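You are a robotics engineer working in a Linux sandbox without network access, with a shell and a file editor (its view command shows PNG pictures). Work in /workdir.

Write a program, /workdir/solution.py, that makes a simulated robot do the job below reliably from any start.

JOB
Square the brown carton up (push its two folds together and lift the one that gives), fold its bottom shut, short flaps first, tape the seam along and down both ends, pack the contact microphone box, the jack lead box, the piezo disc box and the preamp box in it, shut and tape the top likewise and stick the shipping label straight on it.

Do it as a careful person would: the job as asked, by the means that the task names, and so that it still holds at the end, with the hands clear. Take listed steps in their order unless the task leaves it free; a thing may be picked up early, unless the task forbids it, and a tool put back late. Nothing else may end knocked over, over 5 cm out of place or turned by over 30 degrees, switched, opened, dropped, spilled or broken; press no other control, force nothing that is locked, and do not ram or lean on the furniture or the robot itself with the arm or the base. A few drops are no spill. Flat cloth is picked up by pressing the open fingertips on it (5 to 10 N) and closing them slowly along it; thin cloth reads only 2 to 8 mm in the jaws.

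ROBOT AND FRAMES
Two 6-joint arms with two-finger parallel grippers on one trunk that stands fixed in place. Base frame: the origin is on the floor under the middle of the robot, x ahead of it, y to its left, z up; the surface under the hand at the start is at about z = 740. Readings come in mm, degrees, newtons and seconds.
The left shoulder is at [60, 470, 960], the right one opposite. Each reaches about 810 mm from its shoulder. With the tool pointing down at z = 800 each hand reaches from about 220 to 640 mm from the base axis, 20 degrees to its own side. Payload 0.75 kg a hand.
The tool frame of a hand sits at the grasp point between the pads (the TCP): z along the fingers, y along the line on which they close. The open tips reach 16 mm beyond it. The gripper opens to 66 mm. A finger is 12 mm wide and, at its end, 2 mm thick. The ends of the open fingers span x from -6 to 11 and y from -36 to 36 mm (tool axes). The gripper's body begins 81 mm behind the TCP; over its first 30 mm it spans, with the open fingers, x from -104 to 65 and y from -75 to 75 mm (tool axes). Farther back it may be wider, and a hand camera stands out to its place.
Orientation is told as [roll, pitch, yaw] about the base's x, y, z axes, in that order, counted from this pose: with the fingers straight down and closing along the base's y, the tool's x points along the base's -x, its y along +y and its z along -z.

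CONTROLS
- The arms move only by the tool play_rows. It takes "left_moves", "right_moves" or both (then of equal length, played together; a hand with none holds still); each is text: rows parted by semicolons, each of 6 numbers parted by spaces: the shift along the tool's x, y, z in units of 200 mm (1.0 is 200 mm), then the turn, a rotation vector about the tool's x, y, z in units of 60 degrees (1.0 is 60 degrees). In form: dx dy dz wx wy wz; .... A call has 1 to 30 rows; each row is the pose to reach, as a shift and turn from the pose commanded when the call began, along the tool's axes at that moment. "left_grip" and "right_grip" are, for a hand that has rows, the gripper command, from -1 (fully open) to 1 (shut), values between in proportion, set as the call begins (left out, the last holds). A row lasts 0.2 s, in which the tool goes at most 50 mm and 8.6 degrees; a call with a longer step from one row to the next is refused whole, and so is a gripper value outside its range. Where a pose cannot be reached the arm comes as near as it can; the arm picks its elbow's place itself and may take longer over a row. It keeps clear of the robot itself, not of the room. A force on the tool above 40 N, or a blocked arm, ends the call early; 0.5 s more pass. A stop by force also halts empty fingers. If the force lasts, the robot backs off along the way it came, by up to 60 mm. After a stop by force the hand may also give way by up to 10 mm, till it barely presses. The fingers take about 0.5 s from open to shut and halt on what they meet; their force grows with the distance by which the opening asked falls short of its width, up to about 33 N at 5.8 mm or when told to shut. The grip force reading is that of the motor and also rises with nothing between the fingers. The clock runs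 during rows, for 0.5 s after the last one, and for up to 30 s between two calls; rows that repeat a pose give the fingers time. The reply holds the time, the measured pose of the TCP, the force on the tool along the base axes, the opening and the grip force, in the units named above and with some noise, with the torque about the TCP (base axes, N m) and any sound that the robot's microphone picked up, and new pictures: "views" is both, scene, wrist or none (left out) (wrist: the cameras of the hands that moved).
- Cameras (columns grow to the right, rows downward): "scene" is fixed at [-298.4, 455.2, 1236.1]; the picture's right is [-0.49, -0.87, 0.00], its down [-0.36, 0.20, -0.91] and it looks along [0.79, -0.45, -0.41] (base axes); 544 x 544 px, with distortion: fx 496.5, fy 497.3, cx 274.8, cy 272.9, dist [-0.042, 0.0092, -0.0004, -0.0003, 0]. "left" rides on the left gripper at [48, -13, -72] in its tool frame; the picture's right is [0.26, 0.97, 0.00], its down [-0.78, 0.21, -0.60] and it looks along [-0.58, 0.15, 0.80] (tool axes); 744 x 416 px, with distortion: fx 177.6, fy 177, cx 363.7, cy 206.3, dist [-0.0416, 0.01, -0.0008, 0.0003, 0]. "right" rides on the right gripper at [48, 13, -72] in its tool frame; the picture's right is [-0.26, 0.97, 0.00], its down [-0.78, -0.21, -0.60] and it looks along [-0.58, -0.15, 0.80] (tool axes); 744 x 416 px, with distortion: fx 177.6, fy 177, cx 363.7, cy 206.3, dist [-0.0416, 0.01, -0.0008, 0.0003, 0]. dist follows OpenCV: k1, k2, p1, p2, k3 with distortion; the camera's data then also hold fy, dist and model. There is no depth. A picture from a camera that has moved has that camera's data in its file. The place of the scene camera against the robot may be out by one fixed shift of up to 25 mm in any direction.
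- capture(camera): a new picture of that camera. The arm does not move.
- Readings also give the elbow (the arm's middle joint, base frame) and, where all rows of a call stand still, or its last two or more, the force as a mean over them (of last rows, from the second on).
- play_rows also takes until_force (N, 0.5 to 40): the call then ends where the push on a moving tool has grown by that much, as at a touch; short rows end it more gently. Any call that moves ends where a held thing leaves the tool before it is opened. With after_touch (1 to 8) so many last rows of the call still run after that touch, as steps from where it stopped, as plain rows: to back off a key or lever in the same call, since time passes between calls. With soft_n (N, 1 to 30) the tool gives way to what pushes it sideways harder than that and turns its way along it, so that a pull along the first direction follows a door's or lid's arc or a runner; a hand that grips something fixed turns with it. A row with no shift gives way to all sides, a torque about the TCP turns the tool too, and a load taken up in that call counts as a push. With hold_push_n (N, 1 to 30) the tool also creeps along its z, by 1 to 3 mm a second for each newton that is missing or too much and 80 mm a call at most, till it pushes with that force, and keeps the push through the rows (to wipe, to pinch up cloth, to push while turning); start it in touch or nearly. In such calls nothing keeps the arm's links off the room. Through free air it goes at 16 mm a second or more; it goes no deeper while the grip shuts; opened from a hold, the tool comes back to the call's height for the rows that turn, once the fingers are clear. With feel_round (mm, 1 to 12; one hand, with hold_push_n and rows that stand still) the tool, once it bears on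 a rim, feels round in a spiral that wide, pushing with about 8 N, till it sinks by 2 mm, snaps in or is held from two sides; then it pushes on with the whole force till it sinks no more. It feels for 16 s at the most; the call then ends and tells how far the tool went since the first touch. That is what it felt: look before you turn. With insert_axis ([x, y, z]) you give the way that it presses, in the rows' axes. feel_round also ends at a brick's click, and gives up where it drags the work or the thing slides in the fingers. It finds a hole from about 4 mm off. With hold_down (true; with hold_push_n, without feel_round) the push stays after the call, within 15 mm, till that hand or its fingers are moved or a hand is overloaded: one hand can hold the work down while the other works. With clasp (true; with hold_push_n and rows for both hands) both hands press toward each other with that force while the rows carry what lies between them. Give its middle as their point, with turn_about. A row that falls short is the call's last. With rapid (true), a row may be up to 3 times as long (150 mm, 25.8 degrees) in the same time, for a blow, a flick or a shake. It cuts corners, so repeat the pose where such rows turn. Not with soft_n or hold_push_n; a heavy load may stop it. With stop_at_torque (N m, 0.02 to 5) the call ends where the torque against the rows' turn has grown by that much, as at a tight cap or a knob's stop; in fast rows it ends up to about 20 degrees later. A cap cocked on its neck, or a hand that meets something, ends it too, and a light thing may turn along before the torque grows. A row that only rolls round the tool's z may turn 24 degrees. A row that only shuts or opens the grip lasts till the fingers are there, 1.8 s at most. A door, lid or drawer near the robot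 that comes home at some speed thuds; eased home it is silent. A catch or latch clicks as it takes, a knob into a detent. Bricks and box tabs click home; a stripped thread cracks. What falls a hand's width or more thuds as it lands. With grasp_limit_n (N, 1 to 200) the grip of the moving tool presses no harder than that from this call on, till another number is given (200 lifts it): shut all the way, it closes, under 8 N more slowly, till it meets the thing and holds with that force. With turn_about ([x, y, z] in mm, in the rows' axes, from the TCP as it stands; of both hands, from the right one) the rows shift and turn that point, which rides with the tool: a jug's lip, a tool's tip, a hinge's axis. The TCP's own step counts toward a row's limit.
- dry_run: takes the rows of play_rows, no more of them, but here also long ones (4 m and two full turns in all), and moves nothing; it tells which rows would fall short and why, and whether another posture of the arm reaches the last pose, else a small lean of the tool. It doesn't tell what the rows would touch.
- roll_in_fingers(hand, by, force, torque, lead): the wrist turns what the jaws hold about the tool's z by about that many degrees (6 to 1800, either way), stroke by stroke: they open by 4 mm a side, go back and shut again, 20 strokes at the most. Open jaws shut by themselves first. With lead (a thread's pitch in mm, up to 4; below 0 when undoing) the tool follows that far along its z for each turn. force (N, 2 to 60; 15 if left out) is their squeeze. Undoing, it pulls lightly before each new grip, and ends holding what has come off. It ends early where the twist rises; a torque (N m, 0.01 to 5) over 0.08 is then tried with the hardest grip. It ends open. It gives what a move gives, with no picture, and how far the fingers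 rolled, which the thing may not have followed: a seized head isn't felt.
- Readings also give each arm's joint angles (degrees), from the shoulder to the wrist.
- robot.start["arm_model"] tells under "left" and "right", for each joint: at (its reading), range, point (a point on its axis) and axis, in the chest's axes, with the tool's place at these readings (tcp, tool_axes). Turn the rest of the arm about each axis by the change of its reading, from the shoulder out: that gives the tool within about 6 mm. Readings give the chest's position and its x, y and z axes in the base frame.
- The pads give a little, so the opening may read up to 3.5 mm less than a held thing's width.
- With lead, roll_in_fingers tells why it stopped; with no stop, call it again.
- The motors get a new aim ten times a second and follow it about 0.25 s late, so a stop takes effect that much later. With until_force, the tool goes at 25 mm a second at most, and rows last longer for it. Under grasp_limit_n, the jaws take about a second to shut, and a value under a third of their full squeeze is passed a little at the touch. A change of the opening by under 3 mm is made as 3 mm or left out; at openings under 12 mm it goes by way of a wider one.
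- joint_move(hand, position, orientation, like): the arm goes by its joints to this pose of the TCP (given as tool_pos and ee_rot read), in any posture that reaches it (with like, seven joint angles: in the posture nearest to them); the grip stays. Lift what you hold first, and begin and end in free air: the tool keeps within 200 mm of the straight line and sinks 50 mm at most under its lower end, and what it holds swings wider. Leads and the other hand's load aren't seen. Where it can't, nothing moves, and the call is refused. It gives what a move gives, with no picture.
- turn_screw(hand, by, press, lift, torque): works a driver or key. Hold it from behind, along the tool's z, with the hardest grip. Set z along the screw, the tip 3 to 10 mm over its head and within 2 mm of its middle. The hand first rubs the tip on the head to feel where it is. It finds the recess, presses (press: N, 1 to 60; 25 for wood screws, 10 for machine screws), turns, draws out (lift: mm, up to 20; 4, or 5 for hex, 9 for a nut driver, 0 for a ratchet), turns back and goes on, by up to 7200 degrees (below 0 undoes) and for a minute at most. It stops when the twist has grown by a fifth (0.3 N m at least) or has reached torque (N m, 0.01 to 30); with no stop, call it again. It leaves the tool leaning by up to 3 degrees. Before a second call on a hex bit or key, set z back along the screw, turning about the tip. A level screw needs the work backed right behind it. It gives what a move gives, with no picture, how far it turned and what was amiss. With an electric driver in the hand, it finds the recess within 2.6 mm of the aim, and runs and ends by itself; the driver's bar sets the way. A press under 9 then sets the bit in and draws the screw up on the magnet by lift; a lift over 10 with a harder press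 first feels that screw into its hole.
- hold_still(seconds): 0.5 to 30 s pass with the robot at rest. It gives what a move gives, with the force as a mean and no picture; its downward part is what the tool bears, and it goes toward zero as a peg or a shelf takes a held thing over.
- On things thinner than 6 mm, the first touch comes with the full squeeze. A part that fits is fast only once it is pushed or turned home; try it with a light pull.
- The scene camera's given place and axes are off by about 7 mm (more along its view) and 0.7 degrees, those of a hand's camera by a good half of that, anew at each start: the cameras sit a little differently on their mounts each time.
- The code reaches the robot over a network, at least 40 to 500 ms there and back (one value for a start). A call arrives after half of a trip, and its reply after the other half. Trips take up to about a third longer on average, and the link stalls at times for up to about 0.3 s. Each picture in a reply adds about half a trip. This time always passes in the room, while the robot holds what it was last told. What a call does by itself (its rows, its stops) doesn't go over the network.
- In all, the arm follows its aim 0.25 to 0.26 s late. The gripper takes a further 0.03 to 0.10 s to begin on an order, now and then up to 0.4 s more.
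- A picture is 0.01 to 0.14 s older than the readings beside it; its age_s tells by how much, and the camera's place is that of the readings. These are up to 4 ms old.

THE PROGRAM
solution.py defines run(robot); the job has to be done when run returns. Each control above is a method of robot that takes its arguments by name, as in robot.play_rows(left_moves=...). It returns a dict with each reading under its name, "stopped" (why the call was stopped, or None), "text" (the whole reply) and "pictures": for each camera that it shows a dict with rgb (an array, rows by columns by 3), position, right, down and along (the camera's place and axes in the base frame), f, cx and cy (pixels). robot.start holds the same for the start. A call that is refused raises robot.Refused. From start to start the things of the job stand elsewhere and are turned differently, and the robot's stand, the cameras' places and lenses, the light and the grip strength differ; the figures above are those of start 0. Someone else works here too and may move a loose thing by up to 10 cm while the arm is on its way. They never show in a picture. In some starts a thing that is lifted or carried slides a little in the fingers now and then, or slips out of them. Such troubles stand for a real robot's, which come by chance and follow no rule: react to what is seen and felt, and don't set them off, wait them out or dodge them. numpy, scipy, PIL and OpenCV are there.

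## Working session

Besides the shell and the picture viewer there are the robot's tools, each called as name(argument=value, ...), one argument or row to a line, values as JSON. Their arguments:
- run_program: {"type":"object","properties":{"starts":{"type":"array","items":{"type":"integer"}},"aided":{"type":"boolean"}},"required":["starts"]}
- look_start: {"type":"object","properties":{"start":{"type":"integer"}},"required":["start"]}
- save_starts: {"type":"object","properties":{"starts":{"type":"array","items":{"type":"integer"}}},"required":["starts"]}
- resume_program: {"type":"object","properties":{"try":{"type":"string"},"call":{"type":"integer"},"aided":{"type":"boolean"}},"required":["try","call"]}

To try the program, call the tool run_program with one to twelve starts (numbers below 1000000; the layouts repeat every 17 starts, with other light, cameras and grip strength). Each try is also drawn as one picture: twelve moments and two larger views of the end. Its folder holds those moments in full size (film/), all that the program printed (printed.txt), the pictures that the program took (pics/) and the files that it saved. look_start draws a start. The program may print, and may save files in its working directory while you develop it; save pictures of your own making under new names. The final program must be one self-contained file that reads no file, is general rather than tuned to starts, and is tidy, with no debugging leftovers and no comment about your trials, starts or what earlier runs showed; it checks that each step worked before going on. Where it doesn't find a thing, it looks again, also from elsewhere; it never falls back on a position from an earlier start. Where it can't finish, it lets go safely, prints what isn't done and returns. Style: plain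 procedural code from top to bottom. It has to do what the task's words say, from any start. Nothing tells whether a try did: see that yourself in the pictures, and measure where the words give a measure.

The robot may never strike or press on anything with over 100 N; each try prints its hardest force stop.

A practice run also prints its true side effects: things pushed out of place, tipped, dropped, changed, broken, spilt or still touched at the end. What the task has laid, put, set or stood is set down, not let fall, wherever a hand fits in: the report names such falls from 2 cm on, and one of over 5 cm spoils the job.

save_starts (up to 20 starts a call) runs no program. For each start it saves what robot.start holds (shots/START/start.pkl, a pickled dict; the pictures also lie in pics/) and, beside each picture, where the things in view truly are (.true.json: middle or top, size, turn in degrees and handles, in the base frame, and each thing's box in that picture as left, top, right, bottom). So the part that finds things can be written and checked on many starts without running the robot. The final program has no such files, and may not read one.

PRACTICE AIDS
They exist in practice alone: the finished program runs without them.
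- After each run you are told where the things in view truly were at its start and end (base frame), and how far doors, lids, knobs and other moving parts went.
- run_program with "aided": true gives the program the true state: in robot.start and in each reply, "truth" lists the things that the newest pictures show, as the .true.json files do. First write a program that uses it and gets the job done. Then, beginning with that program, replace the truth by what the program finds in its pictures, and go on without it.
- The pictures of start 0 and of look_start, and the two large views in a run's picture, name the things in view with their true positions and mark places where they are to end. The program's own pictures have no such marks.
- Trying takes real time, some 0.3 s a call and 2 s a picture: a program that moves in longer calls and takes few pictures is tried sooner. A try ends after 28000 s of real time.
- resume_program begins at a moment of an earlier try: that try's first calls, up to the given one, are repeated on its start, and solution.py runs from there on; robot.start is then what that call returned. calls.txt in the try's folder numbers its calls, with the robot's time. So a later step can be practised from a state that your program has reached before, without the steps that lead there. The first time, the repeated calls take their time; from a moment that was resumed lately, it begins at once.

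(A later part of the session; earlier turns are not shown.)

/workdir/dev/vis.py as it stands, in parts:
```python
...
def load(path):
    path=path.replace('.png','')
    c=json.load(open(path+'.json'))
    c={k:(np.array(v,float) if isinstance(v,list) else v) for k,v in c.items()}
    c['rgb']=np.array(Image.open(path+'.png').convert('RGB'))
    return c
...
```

```bash
cd /workdir; ls; cat mk.sh l.sh; ls dev; cat dev/base.py dev/kin.py
```

```text
__pycache__
dev
l.sh
mk.sh
pics
runs
shots
solution.py
start0
v
#!/bin/bash
cd /workdir/dev && cat base.py kin.py dbg.py "$@" > ../solution.py && python3 -m py_compile ../solution.py
#!/bin/bash
d=$(ls -td /workdir/runs/*/ | head -1); echo $d; cat $d/log.txt
a1.py
a10.py
a2.py
a3.py
a4.py
a5.py
a6.py
a7.py
a8.py
a9.py
base.py
dbg.py
e1.py
e10.py
e11.py
e12.py
e13.py
e14.py
e15.py
e16.py
e17.py
e18.py
e19.py
e2.py
e20.py
e3.py
e4.py
e5.py
e6.py
e7.py
e8.py
e9.py
kin.py
lib.py
mont.py
vis.py
import time
import numpy as np
import cv2
from scipy.spatial.transform import Rotation as Rot, Slerp
from scipy.optimize import least_squares

HANDS = ("left", "right")
S = {}


class Failed(Exception):
    pass


def V(*a):
    return np.array(a, float)


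def unit(v):
    return np.asarray(v, float) / np.linalg.norm(v)


EX, EY, EZ = np.eye(3)
DOWNWARD = np.diag([-1.0, 1.0, -1.0])


def turn(axis, deg):
    return Rot.from_rotvec(unit(axis) * deg, degrees=True).as_matrix()


def rpy(r, p, y):
    return Rot.from_euler("xyz", [r, p, y], degrees=True).as_matrix() @ DOWNWARD


def to_rpy(R):
    return Rot.from_matrix(R @ DOWNWARD).as_euler("xyz", degrees=True)


def frame(z, x_hint):
    z = unit(z)
    x = unit(x_hint - z * np.dot(x_hint, z))
    return np.column_stack([x, np.cross(z, x), z])


def angle_between(A, B):
    return np.degrees(np.arccos(np.clip((np.trace(A.T @ B) - 1) / 2, -1, 1)))


SHOULDER = {"left": V(60, 470, 960), "right": V(60, -470, 960)}
MIRROR = {"left": -1.0, "right": 1.0}
UPPER, FORE, HAND, BEND = 305.9, 300.0, 199.8, np.radians(11.31)
LIMITS = np.array([[-170, 170], [-100, 68], [18, 174], [-170, 170], [-101, 122], [-169, 169]])
LAG = V(0.15, 0.55, 0.45, 0.3, 0.33, 0.3)
STIFFNESS = V(1.25, 4.0, 3.4, 1.3, 1.0, 0.3)


def rz(a):
    c, s = np.cos(a), np.sin(a)
    return np.array([[c, -s, 0], [s, c, 0], [0, 0, 1]])


def ry(a):
    c, s = np.cos(a), np.sin(a)
    return np.array([[c, 0, s], [0, 1, 0], [-s, 0, c]])


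def chain(h, q):
    """Elbow, wrist, TCP and tool axes for six joint angles."""
    s, q = MIRROR[h], np.radians(q)
    A = rz(s * q[0])
    elbow = SHOULDER[h] + UPPER * A @ V(np.sin(q[1] + BEND), 0, np.cos(q[1] + BEND))
    B = A @ ry(q[1] + q[2])
    wrist = elbow + FORE * B[:, 2]
    R = B @ rz(s * q[3]) @ ry(q[4]) @ rz(s * q[5])
    return elbow, wrist, wrist + HAND * R[:, 2], R


def fk(h, q):
    return chain(h, q)[2:]


def jacobian(h, q):
    """The TCP's shift (m) per radian of each joint."""
    p = fk(h, q)[0]
    return np.column_stack([(fk(h, q + d)[0] - p) / 1000 / np.radians(0.01) for d in np.eye(6) * 0.01])


def ik(h, p, R, near=None):
    """Joint angles for a pose, on the wrist branch next to `near`; None if out of reach."""
    w = p - HAND * R[:, 2] - SHOULDER[h]
    c = (w @ w - UPPER ** 2 - FORE ** 2) / (2 * UPPER * FORE)
    if abs(c) > 1:
        return None
    yaw, e, s = np.arctan2(w[1], w[0]), np.arccos(c), MIRROR[h]
    a = np.arctan2(np.hypot(w[0], w[1]), w[2]) - np.arctan2(FORE * np.sin(e), UPPER + FORE * np.cos(e))
    M = (rz(yaw) @ ry(a + e)).T @ R
    q = np.degrees([s * yaw, a - BEND, e + BEND, s * np.arctan2(M[1, 2], M[0, 2]),
                    np.arccos(np.clip(M[2, 2], -1, 1)), s * np.arctan2(M[2, 1], -M[2, 0])])
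    if near is None:
        return q
    both = [q, q * V(1, 1, 1, 1, -1, 1) + V(0, 0, 0, 180, 0, 180)]
    both = [near + (b - near + 180) % 360 - 180 for b in both]
    return min(both, key=lambda b: np.abs(b - near).sum())


def allowed(q):
    return q is not None and bool(np.all(q > LIMITS[:, 0]) and np.all(q < LIMITS[:, 1]))


def read(h, rep=None):
    rep = rep or S["last"]
    return np.array(rep[h + "_tool_pos"], float), rpy(*rep[h + "_ee_rot"])


def joints(h, rep=None):
    """The motors' joint angles."""
    return np.array((rep or S["last"])[h + "_joint angles"], float)[[0, 1, 3, 4, 5, 6]]


def where(h, rep=None):
    """The tool's pose, corrected by the calibrated joint offsets."""
    return fk(h, joints(h, rep) + S["offset"][h])


def resync(h):
    """Take the measured pose as the commanded one, as the robot does after a stop."""
    S["cmd"][h] = read(h)
    S["q"][h] = joints(h) + S["offset"][h]
    S["aim"][h] = where(h)
    S["way"][h] = np.zeros(6)
    S["trim"][h] = np.zeros(6)
    S["push"][h] = np.zeros(3)


def begin(robot):
    S.update(robot=robot, last=robot.start, cmd={}, aim={}, q={}, way={}, trim={}, push={})
    S["offset"] = {h: np.zeros(6) for h in HANDS}
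    S["mount"] = {h: np.zeros(6) for h in HANDS}
    for h in HANDS:
        resync(h)


def line(a, b, n):
    turns = Slerp([0, 1], Rot.from_matrix([a[1], b[1]]))
    return [(a[0] + (b[0] - a[0]) * t, turns(t).as_matrix()) for t in np.arange(1, n + 1) / n]


def steps(a, b, mm, deg):
    return max(1, int(np.ceil(max(np.linalg.norm(b[0] - a[0]) / mm, angle_between(a[1], b[1]) / deg))))


def follow(h, path, q=None):
    """Joint angles along a path of poses; None if one of them cannot be reached."""
    q, out = S["q"][h] if q is None else q, []
    for p, R in path:
        q = ik(h, p, R, q)
        if not allowed(None if q is None else q - S["offset"][h]):
            return None
        out.append(q)
    return out


def play_joints(plans, grips=None, push=None, **options):
    """One play_rows call along true joint angles, with the joints' friction and the wanted pushes (N) fed forward."""
    args, ends = dict(options), {}
    for h, plan in plans.items():
        p0, R0 = S["cmd"][h]
        way, before, rows = S["way"][h], S["q"][h], []
        f0 = S["push"][h]
        f1 = S["push"][h] = (push or {}).get(h, f0)
        for i, q in enumerate(plan):
            way = np.clip(way + (q - before) / 0.15, -1, 1)
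            before = q
            force = f0 + (f1 - f0) * (i + 1) / len(plan)
            lead = jacobian(h, q).T @ force / STIFFNESS if force.any() else 0
            p, R = fk(h, q - S["offset"][h] + LAG * way + S["trim"][h] + lead)
            spin = Rot.from_matrix(R0.T @ R).as_rotvec(degrees=True)
            rows.append(" ".join("%.5f" % v for v in (*(R0.T @ (p - p0) / 200), *(spin / 60))))
        args[h + "_moves"] = ";".join(rows)
        ends[h] = ((p, R), q, way)
    for h, width in (grips or {}).items():
        args[h + "_grip"] = float(np.clip(1 - width / 33, -1, 1))
    rep = S["last"] = S["robot"].play_rows(**args)
    for h, (cmd, q, way) in ends.items():
        servo_log(h, plans[h], cmd, way, rep)
        S["cmd"][h], S["q"][h], S["way"][h], S["aim"][h] = cmd, q, way, fk(h, q)
        if rep["stopped"] or "out of reach" in rep["text"] or "measured one" in rep["text"]:
            resync(h)
    return rep


def play(paths, grips=None, **options):
    """Run paths of poses (equal in length), in as many calls as they need."""
    plans = {h: follow(h, path) for h, path in paths.items()}
    for h, plan in plans.items():
        if plan is None:
            raise Failed("the %s arm cannot reach %s" % (h, np.round(paths[h][-1][0])))
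    return play_plans(plans, grips, **options)


def play_plans(plans, grips=None, **options):
    n = len(next(iter(plans.values())))
    size = int(np.ceil(n / np.ceil(n / 22)))
    for i in range(0, n, size):
        part = {k: v for k, v in options.items() if k != "views" or i + size >= n}
        rep = play_joints({h: plan[i:i + size] for h, plan in plans.items()}, grips, **part)
        if rep["stopped"]:
            break
    return rep


def go(goals, mm=30, deg=7, grips=None, **options):
    """Straight moves of one or both hands."""
    n = max(steps(S["aim"][h], g, mm, deg) for h, g in goals.items())
    return play({h: line(S["aim"][h], g, n) for h, g in goals.items()}, grips, **options)


def grip(h, width, rows=3, **options):
    return play_joints({h: [S["q"][h]] * rows}, {h: width}, **options)


def settle(hands, within=1.5, tries=3):
    """In free air: trim the commands till the tools stand where they were aimed."""
    for _ in range(tries):
        off = [h for h in hands if np.linalg.norm(where(h)[0] - S["aim"][h][0]) > within
               or angle_between(where(h)[1], S["aim"][h][1]) > within * 0.7]
        if not off:
            break
        for h in off:
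            error = S["q"][h] - S["offset"][h] - joints(h)
            S["trim"][h] = S["trim"][h] + np.clip(error, -4, 4) * 0.9
        play_joints({h: [S["q"][h]] * 2 for h in off})


def postures(h, pose):
    """Both wrist branches for a pose, as far as they lie within the joint limits."""
    q = ik(h, *pose)
    if q is None:
        return []
    both = [(b + 180) % 360 - 180 for b in (q, q * V(1, 1, 1, 1, -1, 1) + V(0, 0, 0, 180, 0, 180))]
    return [b for b in both if allowed(b - S["offset"][h])]


def posture_for(h, poses):
    """The posture at the first pose from which straight moves lead through all the others."""
    path = [poses[0]]
    for a, b in zip(poses, poses[1:]):
        path += line(a, b, steps(a, b, 25, 8))
    good = [q for q in postures(h, poses[0]) if follow(h, path, q) is not None]
    if not good:
        raise Failed("the %s arm has no posture for %s" % (h, np.round(poses[0][0])))
    return min(good, key=lambda q: np.abs(q - S["q"][h]).sum() + 100 * (q[4] * S["q"][h][4] < 0))


def joint_line(h, a, b, n=None):
    """Joint angles from a to b in n steps, or in as many as the speed limits need."""
    if n is None:
        poses = [fk(h, a + (b - a) * t) for t in np.linspace(0, 1, 21)]
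        mm = max(np.linalg.norm(u[0] - v[0]) for u, v in zip(poses, poses[1:]))
        deg = max(angle_between(u[1], v[1]) for u, v in zip(poses, poses[1:]))
        n = int(np.ceil(max(20 * mm / 36, 20 * deg / 7, np.abs(b - a).max() / 8, 1)))
    return [a + (b - a) * t for t in np.arange(1, n + 1) / n]


def swing(goals, grips=None, **options):
    """Joint-space moves through free air to the given joint angles."""
    n = max(len(joint_line(h, S["q"][h], q)) for h, q in goals.items())
    return play_plans({h: joint_line(h, S["q"][h], q, n) for h, q in goals.items()}, grips, **options)
```

```bash
cd /workdir; cat dev/dbg.py
```

```text
CAL = {(370.7, 288.6): {"left": [-0.92, 0.06, -0.16, 3.3, -0.44, 0.44, 0.04, -0.5, 0.06, 2.69, -4.17, -2.72], "right": [0.92, 0.75, -0.79, -3.36, 1.86, 5.05, 0.25, -0.14, 0.11, -2.94, -3.35, -0.2]},
       (360.3, 351.8): {"left": [0.52, 0.16, 0.2, -1.24, -1.22, 0.21, -0.21, -0.05, -0.06, 4.76, 1.75, 4.13], "right": [-0.32, -0.15, 0.32, 0.52, 0.41, -3.79, 0.24, 0.03, 0, 0.91, -1.01, 2.35]}}


def dev_begin(robot):
    begin(robot)
    key = min(CAL, key=lambda k: abs(k[0] - robot.start["left_tool_pos"][0]) + abs(k[1] - robot.start["right_tool_pos"][0]))
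    for h in HANDS:
        S["offset"][h], S["mount"][h] = np.array(CAL[key][h][:6]), np.array(CAL[key][h][6:])
        resync(h)


def save_state():
    import pickle
    pickle.dump({k: v for k, v in S.items() if k not in ("robot", "last")}, open("state_%07.1f.pkl" % S["last"]["time_s"], "wb"))


def load_state(robot, run):
    import pickle, glob
    begin(robot)
    files = glob.glob("/workdir/runs/%s/state_*.pkl" % run)
    f = min(files, key=lambda f: abs(float(f.split("_")[-1][:-4]) - robot.start["time_s"]))
    print("state", f, "time", robot.start["time_s"])
    S.update(pickle.load(open(f, "rb")))


def truth(rep=None, names=("carton",)):
    rep = rep or S["last"]
    out = []
    for t in rep.get("truth", []):
        if any(n in t["name"] for n in names) and "leaflet" not in t["name"] and "inside" not in t["name"]:
            n = t["name"].replace("brown carton ", "").replace(" flap", "")
            if "now" in t:
                out.append("%s=%.0f" % ("".join(w[0] for w in n.replace("back", "K").split()), t["now"]))
            else:
                out.append("%s %s yaw %s tilt %s" % (n, [int(v) for v in t.get("centre")], t.get("yaw"), t.get("tilt")))
    log("   truth: " + " ".join(sorted(out)))


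def log(s):
    with open("log.txt", "a") as f:
        f.write(s + "\n")


def forces(h, tag=""):
    r = S["last"] = S["robot"].hold_still(seconds=0.6)
    log("   %s F %s M %s grip %s w %s" % (tag, r.get(h + "_mean force", r[h + "_ft_force"]), r[h + "_wrist_torque"], r[h + "_gripper_force"], r[h + "_grip_width"]))


def show(tag="", hands=HANDS):
    r = S["last"]
    s = "%s t=%.1f %s" % (tag, r["time_s"], (r["stopped"] or "")[:70])
    for h in hands:
        p, R = where(h)
        s += " | %s %s off %s F %s w %.1f" % (h[0], np.round(p).astype(int).tolist(), np.round(p - S["aim"][h][0]).astype(int).tolist(), np.round(r[h + "_ft_force"]).astype(int).tolist(), r[h + "_grip_width"])
    log(s.replace(", ", ","))
    save_state()


def snap(cam="scene", names=("carton",)):
    r = S["robot"].capture(camera=cam)
    truth(r, names)
    return r


def servo_log(h, plan, cmd, way, rep):
    import json
    qc = ik(h, *cmd, joints(h, rep))
    extra = [l for l in rep["text"].split("\n") if not l.startswith(("time_s", "left_", "right_", "chest", "truth", "picture", "scene")) and "joints allow" not in l]
    if extra:
        log("   !! " + " / ".join(extra)[:330])
    with open("servo.jsonl", "a") as f:
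        f.write(json.dumps(dict(h=h, t=rep["time_s"], n=len(plan), q0=S["q"][h].tolist(), q1=plan[-1].tolist(), qp=(plan[-2] if len(plan) > 1 else S["q"][h]).tolist(), qc=None if qc is None else qc.tolist(), qm=joints(h, rep).tolist(), way=way.tolist(), F=rep[h + "_ft_force"], M=rep[h + "_wrist_torque"], stop=rep["stopped"])) + "\n")


def dry(h, poses):
    p0, R0 = S["cmd"][h]
    rows = []
    for p, R in poses:
        spin = Rot.from_matrix(R0.T @ R).as_rotvec(degrees=True)
        rows.append(" ".join("%.5f" % v for v in (*(R0.T @ (p - p0) / 200), *(spin / 60))))
    return S["robot"].dry_run(**{h + "_moves": ";".join(rows)})


def things(cam="scene"):
    r = S["robot"].capture(camera=cam)
    truth(r)
    return {t["name"].replace("brown carton ", ""): t for t in r.get("truth", [])}


def sind(a): return np.sin(np.radians(a))
def cosd(a): return np.cos(np.radians(a))
def edge(p, R, up=0): return (p - R @ V(-6, 0, 16 - up), R)
def tip(p, R): return (p - 16 * R[:, 2], R)
def heading(a): return V(cosd(a), sind(a), 0)
```

```bash
cd /workdir/dev; for f in e5 e10 e12 e13 e19 e20 e7 e8; do echo "=== $f"; cat $f.py; done; cat vis.py
```

```text
=== e5
def edge(p, R): return (p - R @ V(-6, 0, 16), R)

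def run(robot):
    dev_begin(robot)
    X, YL = 442, 190
    RL = frame(V(0, -0.38, -1), V(0, 1, 0))
    RR = frame(V(0, -0.1, -1), V(0, -1, 0))
    YR = YL - 360
    def both(dl, zl, dr, zr): return {"left": edge(V(X, YL + dl, zl), RL), "right": edge(V(X, YR - dr, zr), RR)}
    go(both(12, 820, 12, 820), grips={"left": 0, "right": 0}); show("above")
    go(both(12, 756, 12, 756), mm=15); show("down")
    go(both(12, 743, 12, 739), mm=4); show("table")
    go(both(2, 743, 2, 739), mm=2); show("in")
    for f in (10, 20):
        go(both(2, 743, 2, 739), push={"left": V(0, -f, 0), "right": V(0, f, 0)}); 
        play_joints({h: [S["q"][h]] * 3 for h in HANDS}); show("push%d" % f)
    snap("left"); snap("right")
    for z in (748, 758, 775):
        go(both(2, 743, 2, z), mm=2, views="scene"); show("up%d" % z); truth()
=== e10
def run(robot):
    load_state(robot, "011_start2")
    def at(X, th, be, yb, tl, tr, up=12, gap=0):
        RL = frame(V(0, -sind(tl), -cosd(tl)), EY)
        RR = frame(V(0, sind(tr), -cosd(tr)), -EY)
        return {"left": edge(V(X, yb - 2 + gap + 210 * cosd(be), 743 + 210 * sind(be)), RL),
                "right": edge(V(X, yb - 4 - gap - 150 * cosd(th - be), 747 + 150 * sind(th - be)), RR, up)}
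    def through(X, keys, forces, tag):
        keys = np.array(keys, float)
        for k, f in zip(range(1, len(keys)), forces):
            ps = [at(X, *(keys[k - 1] + (keys[k] - keys[k - 1]) * t)) for t in np.linspace(0, 1, 13)[1:]]
            play({h: [p[h] for p in ps] for h in HANDS}, push={"left": V(0, -f, 0), "right": V(0, f, 0)}, views="scene"); show("%s%d" % (tag, k)); truth()
    through(442, [(16, 0, -16, 21, -6), (30, 0, -16, 21, 0), (64, 0, -40, 28, 10), (22, 0, -40, 25, 0)], (8, 2, 0), "a")
    go({h: (S["aim"][h][0] + V(0, -MIRROR[h] * 20, 0), S["aim"][h][1]) for h in HANDS}, mm=8)
    go({h: (S["aim"][h][0] + V(0, 0, 60), S["aim"][h][1]) for h in HANDS}, mm=15, grips={"left": 50, "right": 50}); show("off")
    T = things()
    print(T)
=== e12
def run(robot):
    load_state(robot, "022_start2")
    X, yb, zt = 477, -40, 798
    def pinch(be, a, xf, back=0, lift=0, psi=35):
        """be: tube's tilt; a: flap bent outward; xf: far lower edge x"""
        T = turn(EY, be)
        hinge = V(xf, yb + 33, 740 + lift) + T @ V(-172, 0, zt - 740)
        F = turn(EY, be + a)
        u = F @ V(cosd(psi), sind(psi), 0)
        R = frame(u, F @ V(sind(psi), -cosd(psi), 0))
        return hinge + F @ V(-76 + 6, 0, 0) - back * u, R
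    a0 = 25
    path = [pinch(0, a0, X + 124, 50), pinch(0, a0, X + 124), pinch(45, 10, 520), pinch(90, 0, 380)]
    q = posture_for("right", path)
    log("q %s now %s" % (q.round(), S["q"]["right"].round()))
    go({h: (S["aim"][h][0] + V(0, 0, 80), S["aim"][h][1]) for h in HANDS}, grips={"right": 60})
    up = posture_for("right", [(path[0][0] + V(0, 0, 80), path[0][1])] + path)
    swing({"right": up}); show("swung")
    go({"right": pinch(0, a0, X + 124, 50, -18)}, mm=20, views="both"); show("near")
    go({"right": pinch(0, a0, X + 124, 0, -18)}, mm=8, views="both"); show("in"); truth()
    grip("right", 0, views="both"); show("shut"); truth()
    play({"right": [pinch(be, a0 * (1 - be / 90), X + 124 - (X + 124 - 380) * (be / 90) ** 2, 0, 10) for be in np.linspace(0, 45, 12)]}, views="scene"); show("45"); truth()
    play({"right": [pinch(be, a0 * (1 - be / 90), X + 124 - (X + 124 - 380) * (be / 90) ** 2, 0, 15) for be in np.linspace(45, 90, 12)[1:]]}, views="scene"); show("90"); truth()
    go({"right": pinch(90, 0, 380, 0, -2)}, mm=4, views="scene"); show("down"); truth()
    grip("right", 40, views="scene"); show("open"); truth()
    go({"right": pinch(90, 0, 380, 70)}, mm=15, views="both"); show("off"); truth()
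=== e13
def run(robot):
    load_state(robot, "024_start2")
    def at(cx, cy, phi, th, z, bend=0):
        out = {}
        for h, s in (("left", 1), ("right", -1)):
            n = s * heading(phi + th - 90)
            up = EZ * cosd(bend) + n * sind(bend)
            out[h] = (V(cx, cy, 908 + z) + s * 103 * heading(phi) + 1.5 * n + 68 * up, frame(-up, heading(phi + th)))
        return out
    k0 = (410.5, -15.5, 89, 21.3)
    go({h: (S["aim"][h][0] + V(0, -MIRROR[h] * 30, 1060 - S["aim"][h][0][2]), S["aim"][h][1]) for h in HANDS}, grips={"left": 26, "right": 26})
    swing({h: posture_for(h, [at(*k0, 40)[h], at(*k0, 0)[h], at(400, 0, 90, 80, 8)[h], at(400, 0, 100, 135, 8)[h]]) for h in HANDS}); show("swung")
    go(at(*k0, 28), mm=8, views="both"); show("above"); truth()
    go(at(*k0, 0), mm=6); show("in")
    play_joints({h: [S["q"][h]] * 3 for h in HANDS}, {"left": 0, "right": 0}, views="scene"); show("shut"); truth()
    keys = np.array([(*k0, 0), (*k0, 10), (400, -10, 90, 60, 10), (400, -10, 90, 95, 10), (400, -10, 95, 135, 10), (400, -10, 100, 90, 10), (400, -10, 100, 90, -2)])
    for k in range(1, len(keys)):
        ps = [at(*(keys[k - 1] + (keys[k] - keys[k - 1]) * t)) for t in np.linspace(0, 1, 11)[1:]]
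        play({h: [p[h] for p in ps] for h in HANDS}, views="scene"); show("k%d" % k); truth()
    play_joints({h: [S["q"][h]] * 3 for h in HANDS}, {"left": 40, "right": 40})
    go(at(*keys[-1][:4], 45), mm=10, views="both"); show("off"); truth()
=== e19
def run(robot):
    load_state(robot, "030_start2")
    def finger(c, w, which, a, r, width, lean):
        """which = 1: outer finger on the flap; -1: inner finger"""
        f, n = EZ * cosd(a) - w * sind(a), w * cosd(a) + EZ * sind(a)
        up, side = EZ * cosd(lean) + w * sind(lean), w * cosd(lean) - EZ * sind(lean)
        return (c + 105 * w + r * f + 4 * n - which * side * width / 2 + 16 * up, frame(-up, heading(192)))
    def arc(h, c, w, which, keys, n=6, **kw):
        keys = np.array(keys, float)
        ps = [finger(c, w, which, *(keys[k - 1] + (keys[k] - keys[k - 1]) * t)) for k in range(1, len(keys)) for t in np.linspace(0, 1, n + 1)[1:]]
        play({h: ps}, views="scene", **kw); show("arc %s" % keys[-1], [h]); truth()
    c, w = V(403, -5, 908), -heading(102)
    go({"right": finger(c, w, -1, 5, 85, 66, 25)}, grips={"right": 66}, mm=15); show("out")
    arc("right", c, w, -1, [(5, 85, 66, 25), (25, 52, 66, 25), (90, 46, 66, 25), (125, 40, 66, 25)])
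    arc("right", c, w, -1, [(125, 40, 66, 25), (145, 35, 28, 25)], n=3, grips={"right": 28})
    arc("right", c, w, -1, [(145, 35, 28, 25), (125, 40, 66, 25)], n=3, grips={"right": 66})
    arc("right", c, w, -1, [(125, 40, 66, 25), (70, 50, 66, 25), (30, 85, 66, 25)])
    robot.hold_still(seconds=15); snap()
=== e20
def finger(c, w, which, a, r, width, lean, xdir):
    """which = 1: outer finger on the flap; -1: inner finger"""
    f, n = EZ * cosd(a) - w * sind(a), w * cosd(a) + EZ * sind(a)
    up, side = EZ * cosd(lean) + w * sind(lean), w * cosd(lean) - EZ * sind(lean)
    return (c + 105 * w + r * f + 4 * n - which * side * width / 2 + 16 * up, frame(-up, xdir))

def arc(h, c, w, which, keys, xdir, n=6, **kw):
    keys = np.array(keys, float)
    ps = [finger(c, w, which, *(keys[k - 1] + (keys[k] - keys[k - 1]) * t), xdir) for k in range(1, len(keys)) for t in np.linspace(0, 1, n + 1)[1:]]
    play({h: ps}, views="scene", **kw); show("arc %s" % keys[-1], [h]); truth()

def run(robot):
    load_state(robot, "031_start2")
    c, w, xd = V(403, -5, 908), -heading(102), heading(192)
    for hold, width, a, r in ((5, 28, 145, 35), (0, 20, 156, 32), (0, 14, 164, 26)):
        go({"right": finger(c, w, -1, a, r, width, 22, xd)}, mm=3)
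        grip("right", width, views="scene"); show("w %d" % width, ["right"]); truth()
        if hold: robot.hold_still(seconds=hold)
        grip("right", 66)
        arc("right", c, w, -1, [(125, 40, 66, 25), (70, 50, 66, 25), (50, 60, 66, 25)], xd, n=4)
        arc("right", c, w, -1, [(50, 60, 66, 25), (90, 46, 66, 25), (125, 40, 66, 25)], xd, n=4)
=== e7
def run(robot):
    dev_begin(robot)
    G = turn(EZ, 6); g0 = V(498, -258, 769)
    p = g0 + G @ V(-45, -16.3, -2)
    R = frame(-EZ, -G[:, 0])
    go({"right": (p + V(0, 0, 90), R)}, grips={"right": 66}, views="wrist"); show("above", ["right"]); truth(names=("gun",))
    go({"right": (p, R)}, mm=15, views="wrist"); show("at", ["right"])
    grip("right", 0, views="wrist"); show("shut", ["right"]); truth(names=("gun",)); forces("right")
    go({"right": (p + V(0, 0, 15), R)}, mm=5, views="both"); show("up", ["right"]); truth(names=("gun",)); forces("right")
    go({"right": (p + V(0, 0, 100), R)}, mm=10, views="both"); show("up", ["right"]); truth(names=("gun",)); forces("right")
    robot.hold_still(seconds=5); snap("right", ("gun",))
    go({"right": (p + V(0, 0, 95), R)}, mm=10); show("dn", ["right"]); forces("right")
    go({"right": (p + V(0, 0, 230), R)}, mm=20); show("up", ["right"]); forces("right")
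    R2 = frame(V(1, 0, 0), EZ)
    go({"right": (V(450, -120, 1010), R2)}, mm=15, deg=5, views="both"); show("horizontal", ["right"]); truth(names=("gun",)); forces("right")
    snap("left", ("gun",))
=== e8
def run(robot):
    load_state(robot, "013_start2")
    GT = np.column_stack([V(-0.8, 0, 0.6), V(0, 1, 0), V(-0.6, 0, -0.8)])
    roller = V(-42, 17, 32) + GT @ V(141.5, -50.5, 0)
    def at(y, z, lean, x=475):
        G = turn(EX, lean) @ np.column_stack([-EZ, -EY, -EX])
        R = G @ GT.T
        return V(x, y, z) - R @ roller, R
    RL = frame(V(0, -0.8, -1), V(0, -1, 0))
    go({"left": (V(475, 170, 790), RL), "right": at(-140, 800, 0)}, grips={"left": 66}, mm=20, deg=5); show("above")
    go({"left": (V(475, 170, 756), RL)}, mm=5); show("pin")
    for x, lean, z in [(375, 0, 755), (475, 30, 755), (475, -30, 750), (420, 0, 740)]:
        go({"right": at(-130, 800, lean, x)}, mm=25, deg=5)
        go({"right": at(-130, z, lean, x)}, mm=8); show("down %s" % [x, lean], ["right"])
        go({"right": at(-60, z, lean, x)}, mm=6); show("roll", ["right"]); forces("right")
        go({"right": at(-50, 820, lean, x)}, mm=8); show("lift", ["right"]); forces("right"); snap("left", ("gun", "tape"))
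    go({"right": at(-250, 900, 0)}, mm=25, deg=5, views="scene")
import json, numpy as np, cv2
from PIL import Image
def load(path):
    path=path.replace('.png','')
    c=json.load(open(path+'.json'))
    c={k:(np.array(v,float) if isinstance(v,list) else v) for k,v in c.items()}
    c['rgb']=np.array(Image.open(path+'.png').convert('RGB'))
    return c
def proj(c,P):
    d=np.asarray(P,float)-c['position']
    z=d@c['along']; z=np.where(z>1,z,1e-3)
    x=d@c['right']/z; y=d@c['down']/z
    k1,k2,p1,p2,k3=c['dist']; r2=np.minimum(x*x+y*y,20); f=1+k1*r2+k2*r2*r2
    return np.stack([c['cx']+c['f']*(x*f+2*p1*x*y+p2*(r2+2*x*x)), c['cy']+c['fy']*(y*f+p1*(r2+2*y*y)+2*p2*x*y)],-1)
def ray(c,uv):
    uv=np.asarray(uv,float).reshape(-1,1,2)
    K=np.array([[c['f'],0,c['cx']],[0,c['fy'],c['cy']],[0,0,1]])
    n=cv2.undistortPointsIter(uv,K,c['dist'],None,None,(3,50,1e-8)).reshape(-1,2)
    return n[:,:1]*c['right']+n[:,1:]*c['down']+c['along']
def onz(c,uv,z):
    r=ray(c,uv); return c['position']+r*((z-c['position'][2])/r[:,2])[:,None]
def top(c,z,x0,x1,y0,y1,s=2,grid=50):
    xs=x1-np.arange(int((x1-x0)*s))/s; ys=y1-np.arange(int((y1-y0)*s))/s
    X,Y=np.meshgrid(xs,ys,indexing='ij')
    uv=proj(c,np.stack([X,Y,X*0+z],-1)).astype(np.float32)
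    im=cv2.remap(c['rgb'],uv[...,0],uv[...,1],cv2.INTER_CUBIC)
    if grid:
        for x in range(int(np.ceil(x0/grid))*grid,int(x1),grid):
            r=int((x1-x)*s); im[r:r+1,::4]=(0,255,255); cv2.putText(im,str(x),(2,r-2),0,0.4,(0,255,255),1)
        for y in range(int(np.ceil(y0/grid))*grid,int(y1),grid):
            r=int((y1-y)*s); im[::4,r:r+1]=(0,255,255); cv2.putText(im,str(y),(r+2,12),0,0.4,(0,255,255),1)
    return im
```

```bash
cd /workdir; cat runs/032_start2/calls.txt | tail -12 | cut -c1-200; cat runs/032_start2/log.txt; python3 -c "
import json
d=json.load(open('shots/2/pics/000_scene.true.json'))
for t in d['things']: print(t)
"
```

```text
62 123.6 s play_rows
63 125.9 s play_rows
64 127.0 s play_rows
65 128.1 s play_rows
66 129.4 s play_rows
67 131.6 s play_rows
68 133.8 s play_rows
69 135.1 s play_rows
70 136.7 s play_rows
71 138.4 s play_rows
72 140.6 s play_rows
73 143.0 s play_rows
   !! stopped in row 2 (right hand): the held thing left the tool; the commanded pose is now the measured one
w 28 t=114.5 stopped in row 2 (right hand): the held thing left the tool; the comma | r [426,-105,891] off [0,0,0] F [4,2,0] w 27.8
   truth: Kb=-1 Kt=1 Kw=92 brown carton [328, -18, 864] yaw -78.0 tilt 90 fb=-0 lb=1 lw=88 rb=140 rt=1 rw=88
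arc [50. 60. 66. 25.] t=123.6  | r [424,-103,945] off [1,-2,-5] F [1,1,-5] w 65.6
   truth: Kb=-1 Kw=92 brown carton [328, -18, 864] yaw -78.0 tilt 90 fb=-0 lb=0 lt=-1 lw=88 rb=83 rt=1 rw=88
arc [125.  40.  66.  25.] t=125.9  | r [423,-104,890] off [-2,5,2] F [1,2,4] w 65.9
   truth: Kb=-1 Kt=1 Kw=92 brown carton [328, -19, 864] yaw -78.0 tilt 90 fb=-0 lb=0 lw=88 rb=113 rt=1 rw=88
   !! stopped in row 1 (right hand): the held thing left the tool; the commanded pose is now the measured one
w 20 t=128.1 stopped in row 1 (right hand): the held thing left the tool; the comma | r [427,-108,890] off [0,0,0] F [0,0,1] w 20.0
   truth: Kb=-1 Kt=1 Kw=93 brown carton [330, -17, 865] yaw -77.0 tilt 90 fb=-0 lb=1 lw=87 rb=152 rt=1 rw=87
arc [50. 60. 66. 25.] t=131.6  | r [423,-101,945] off [0,0,-6] F [1,1,-4] w 65.9
   truth: Kb=-1 Kw=93 brown carton [330, -17, 864] yaw -77.0 tilt 90 fb=-0 lb=1 lt=-1 lw=87 rb=103 rt=1 rw=87
arc [125.  40.  66.  25.] t=133.8  | r [424,-106,890] off [-1,3,1] F [2,3,3] w 65.9
   truth: Kb=-1 Kt=0 Kw=93 brown carton [329, -18, 864] yaw -77.0 tilt 90 fb=-0 lb=1 lw=87 rb=115 rt=1 rw=87
w 14 t=136.7  | r [426,-110,897] off [1,-1,1] F [-3,-2,0] w 14.6
   truth: Kb=-1 Kt=0 Kw=93 brown carton [331, -17, 865] yaw -77.0 tilt 90 fb=-0 lb=2 lw=87 rb=156 rt=1 rw=87
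arc [50. 60. 66. 25.] t=140.6  | r [423,-102,945] off [0,-1,-6] F [2,2,-4] w 65.9
   truth: Kb=-1 Kw=93 brown carton [330, -17, 864] yaw -77.0 tilt 90 fb=-0 lb=0 lt=-1 lw=87 rb=110 rt=1 rw=87
arc [125.  40.  66.  25.] t=143.0  | r [423,-106,890] off [-2,3,1] F [1,2,4] w 65.9
   truth: Kb=-1 Kt=0 Kw=93 brown carton [330, -17, 864] yaw -77.0 tilt 90 fb=-0 lb=0 lw=87 rb=115 rt=1 rw=87
{'name': 'contact microphone box', 'centre': [626.0, 345.0, 767.0], 'size': [52.0, 78.0, 36.0], 'yaw': 122.0, 'tilt': 0, 'foot_top_z': [749.0, 785.0], 'box': [97, 168, 140, 213]}
{'name': 'brown carton inside', 'top': [432.0, 85.0, 818.0], 'size': [198.0, 138.0], 'yaw': -90.0}
{'name': 'jack lead box', 'centre': [378.0, 418.0, 765.0], 'size': [50.0, 84.0, 32.0], 'yaw': 158.0, 'tilt': 0, 'foot_top_z': [749.0, 781.0], 'box': [65, 298, 111, 319]}
{'name': 'piezo disc box', 'centre': [503.0, 290.0, 763.0], 'size': [48.0, 62.0, 28.0], 'yaw': -22.0, 'tilt': 0, 'foot_top_z': [749.0, 777.0], 'box': [127, 228, 163, 259]}
{'name': 'preamp box', 'centre': [370.0, 242.0, 762.0], 'size': [46.0, 66.0, 34.0], 'yaw': 78.0, 'tilt': 12, 'foot_top_z': [740.0, 785.0], 'box': [156, 285, 182, 318]}
{'name': 'shipping label', 'centre': [504.0, -426.0, 815.0], 'size': [76.0, 114.0, 0.0], 'yaw': -98.0, 'tilt': 0, 'foot_top_z': [814.0, 816.0], 'box': [455, 188, 492, 243]}
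{'name': 'brown carton back bottom flap', 'centre': [388.0, -65.0, 751.0], 'handles': [[358.0, -99.0, 751.0]], 'moves': 'turns', 'axis': [0.0, -1.0, 0.0], 'pivot': [426.0, -65.0, 751.0], 'now': 0.0, 'shut_open': [90.0, 0.0], 'box': [261, 265, 356, 305]}
{'name': 'brown carton front bottom flap', 'centre': [388.0, 85.0, 742.0], 'handles': [[358.0, 119.0, 742.0]], 'moves': 'turns', 'axis': [0.0, 1.0, 0.0], 'pivot': [426.0, 85.0, 742.0], 'now': 0.0, 'shut_open': [90.0, 0.0], 'box': [196, 271, 270, 309]}
{'name': 'brown carton left bottom flap', 'centre': [392.0, 115.0, 748.0], 'handles': [[362.0, 91.0, 749.0]], 'moves': 'turns', 'axis': [0.0, -1.0, 0.03], 'pivot': [430.0, 115.0, 748.0], 'now': 0.0, 'shut_open': [90.0, 0.0], 'box': [194, 269, 261, 307]}
{'name': 'order board', 'centre': [503.0, 354.0, 744.0], 'size': [200.0, 300.0, 9.0], 'yaw': -93.0, 'tilt': 0, 'foot_top_z': [740.0, 749.0], 'box': [73, 181, 165, 314]}
{'name': 'brown carton back wall', 'centre': [475.0, -65.0, 751.0], 'moves': 'turns', 'axis': [-1.0, 0.0, 0.0], 'pivot': [475.0, -170.0, 749.0], 'now': 178.0, 'shut_open': [90.0, 0.0], 'box': [256, 221, 354, 271]}
{'name': 'brown carton left wall', 'centre': [475.0, 115.0, 748.0], 'moves': 'turns', 'axis': [-1.0, 0.0, 0.0], 'pivot': [475.0, 40.0, 749.0], 'now': 2.0, 'shut_open': [90.0, 0.0], 'box': [191, 229, 259, 274]}
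{'name': 'brown carton left top flap', 'centre': [557.0, 115.0, 748.0], 'handles': [[587.0, 115.0, 748.0]], 'moves': 'turns', 'axis': [0.0, 1.0, -0.03], 'pivot': [519.0, 115.0, 748.0], 'now': 0.0, 'shut_open': [90.0, 0.0], 'box': [191, 197, 256, 235]}
{'name': 'brown carton back top flap', 'centre': [561.0, -65.0, 751.0], 'handles': [[591.0, -65.0, 751.0]], 'moves': 'turns', 'axis': [0.0, 1.0, 0.0], 'pivot': [523.0, -65.0, 751.0], 'now': 0.0, 'shut_open': [90.0, 0.0], 'box': [256, 189, 348, 228]}
{'name': 'brown carton front top flap', 'centre': [561.0, 85.0, 742.0], 'handles': [[591.0, 85.0, 742.0]], 'moves': 'turns', 'axis': [0.0, -1.0, 0.0], 'pivot': [523.0, 85.0, 742.0], 'now': 0.0, 'shut_open': [90.0, 0.0], 'box': [191, 196, 258, 229]}
{'name': 'red tape gun', 'centre': [498.0, -258.0, 769.0], 'size': [307.0, 125.0, 58.0], 'yaw': 6.0, 'tilt': 0, 'foot_top_z': [740.0, 798.0], 'handles': [[407.0, -284.0, 769.0]], 'box': [358, 155, 418, 296]}
```

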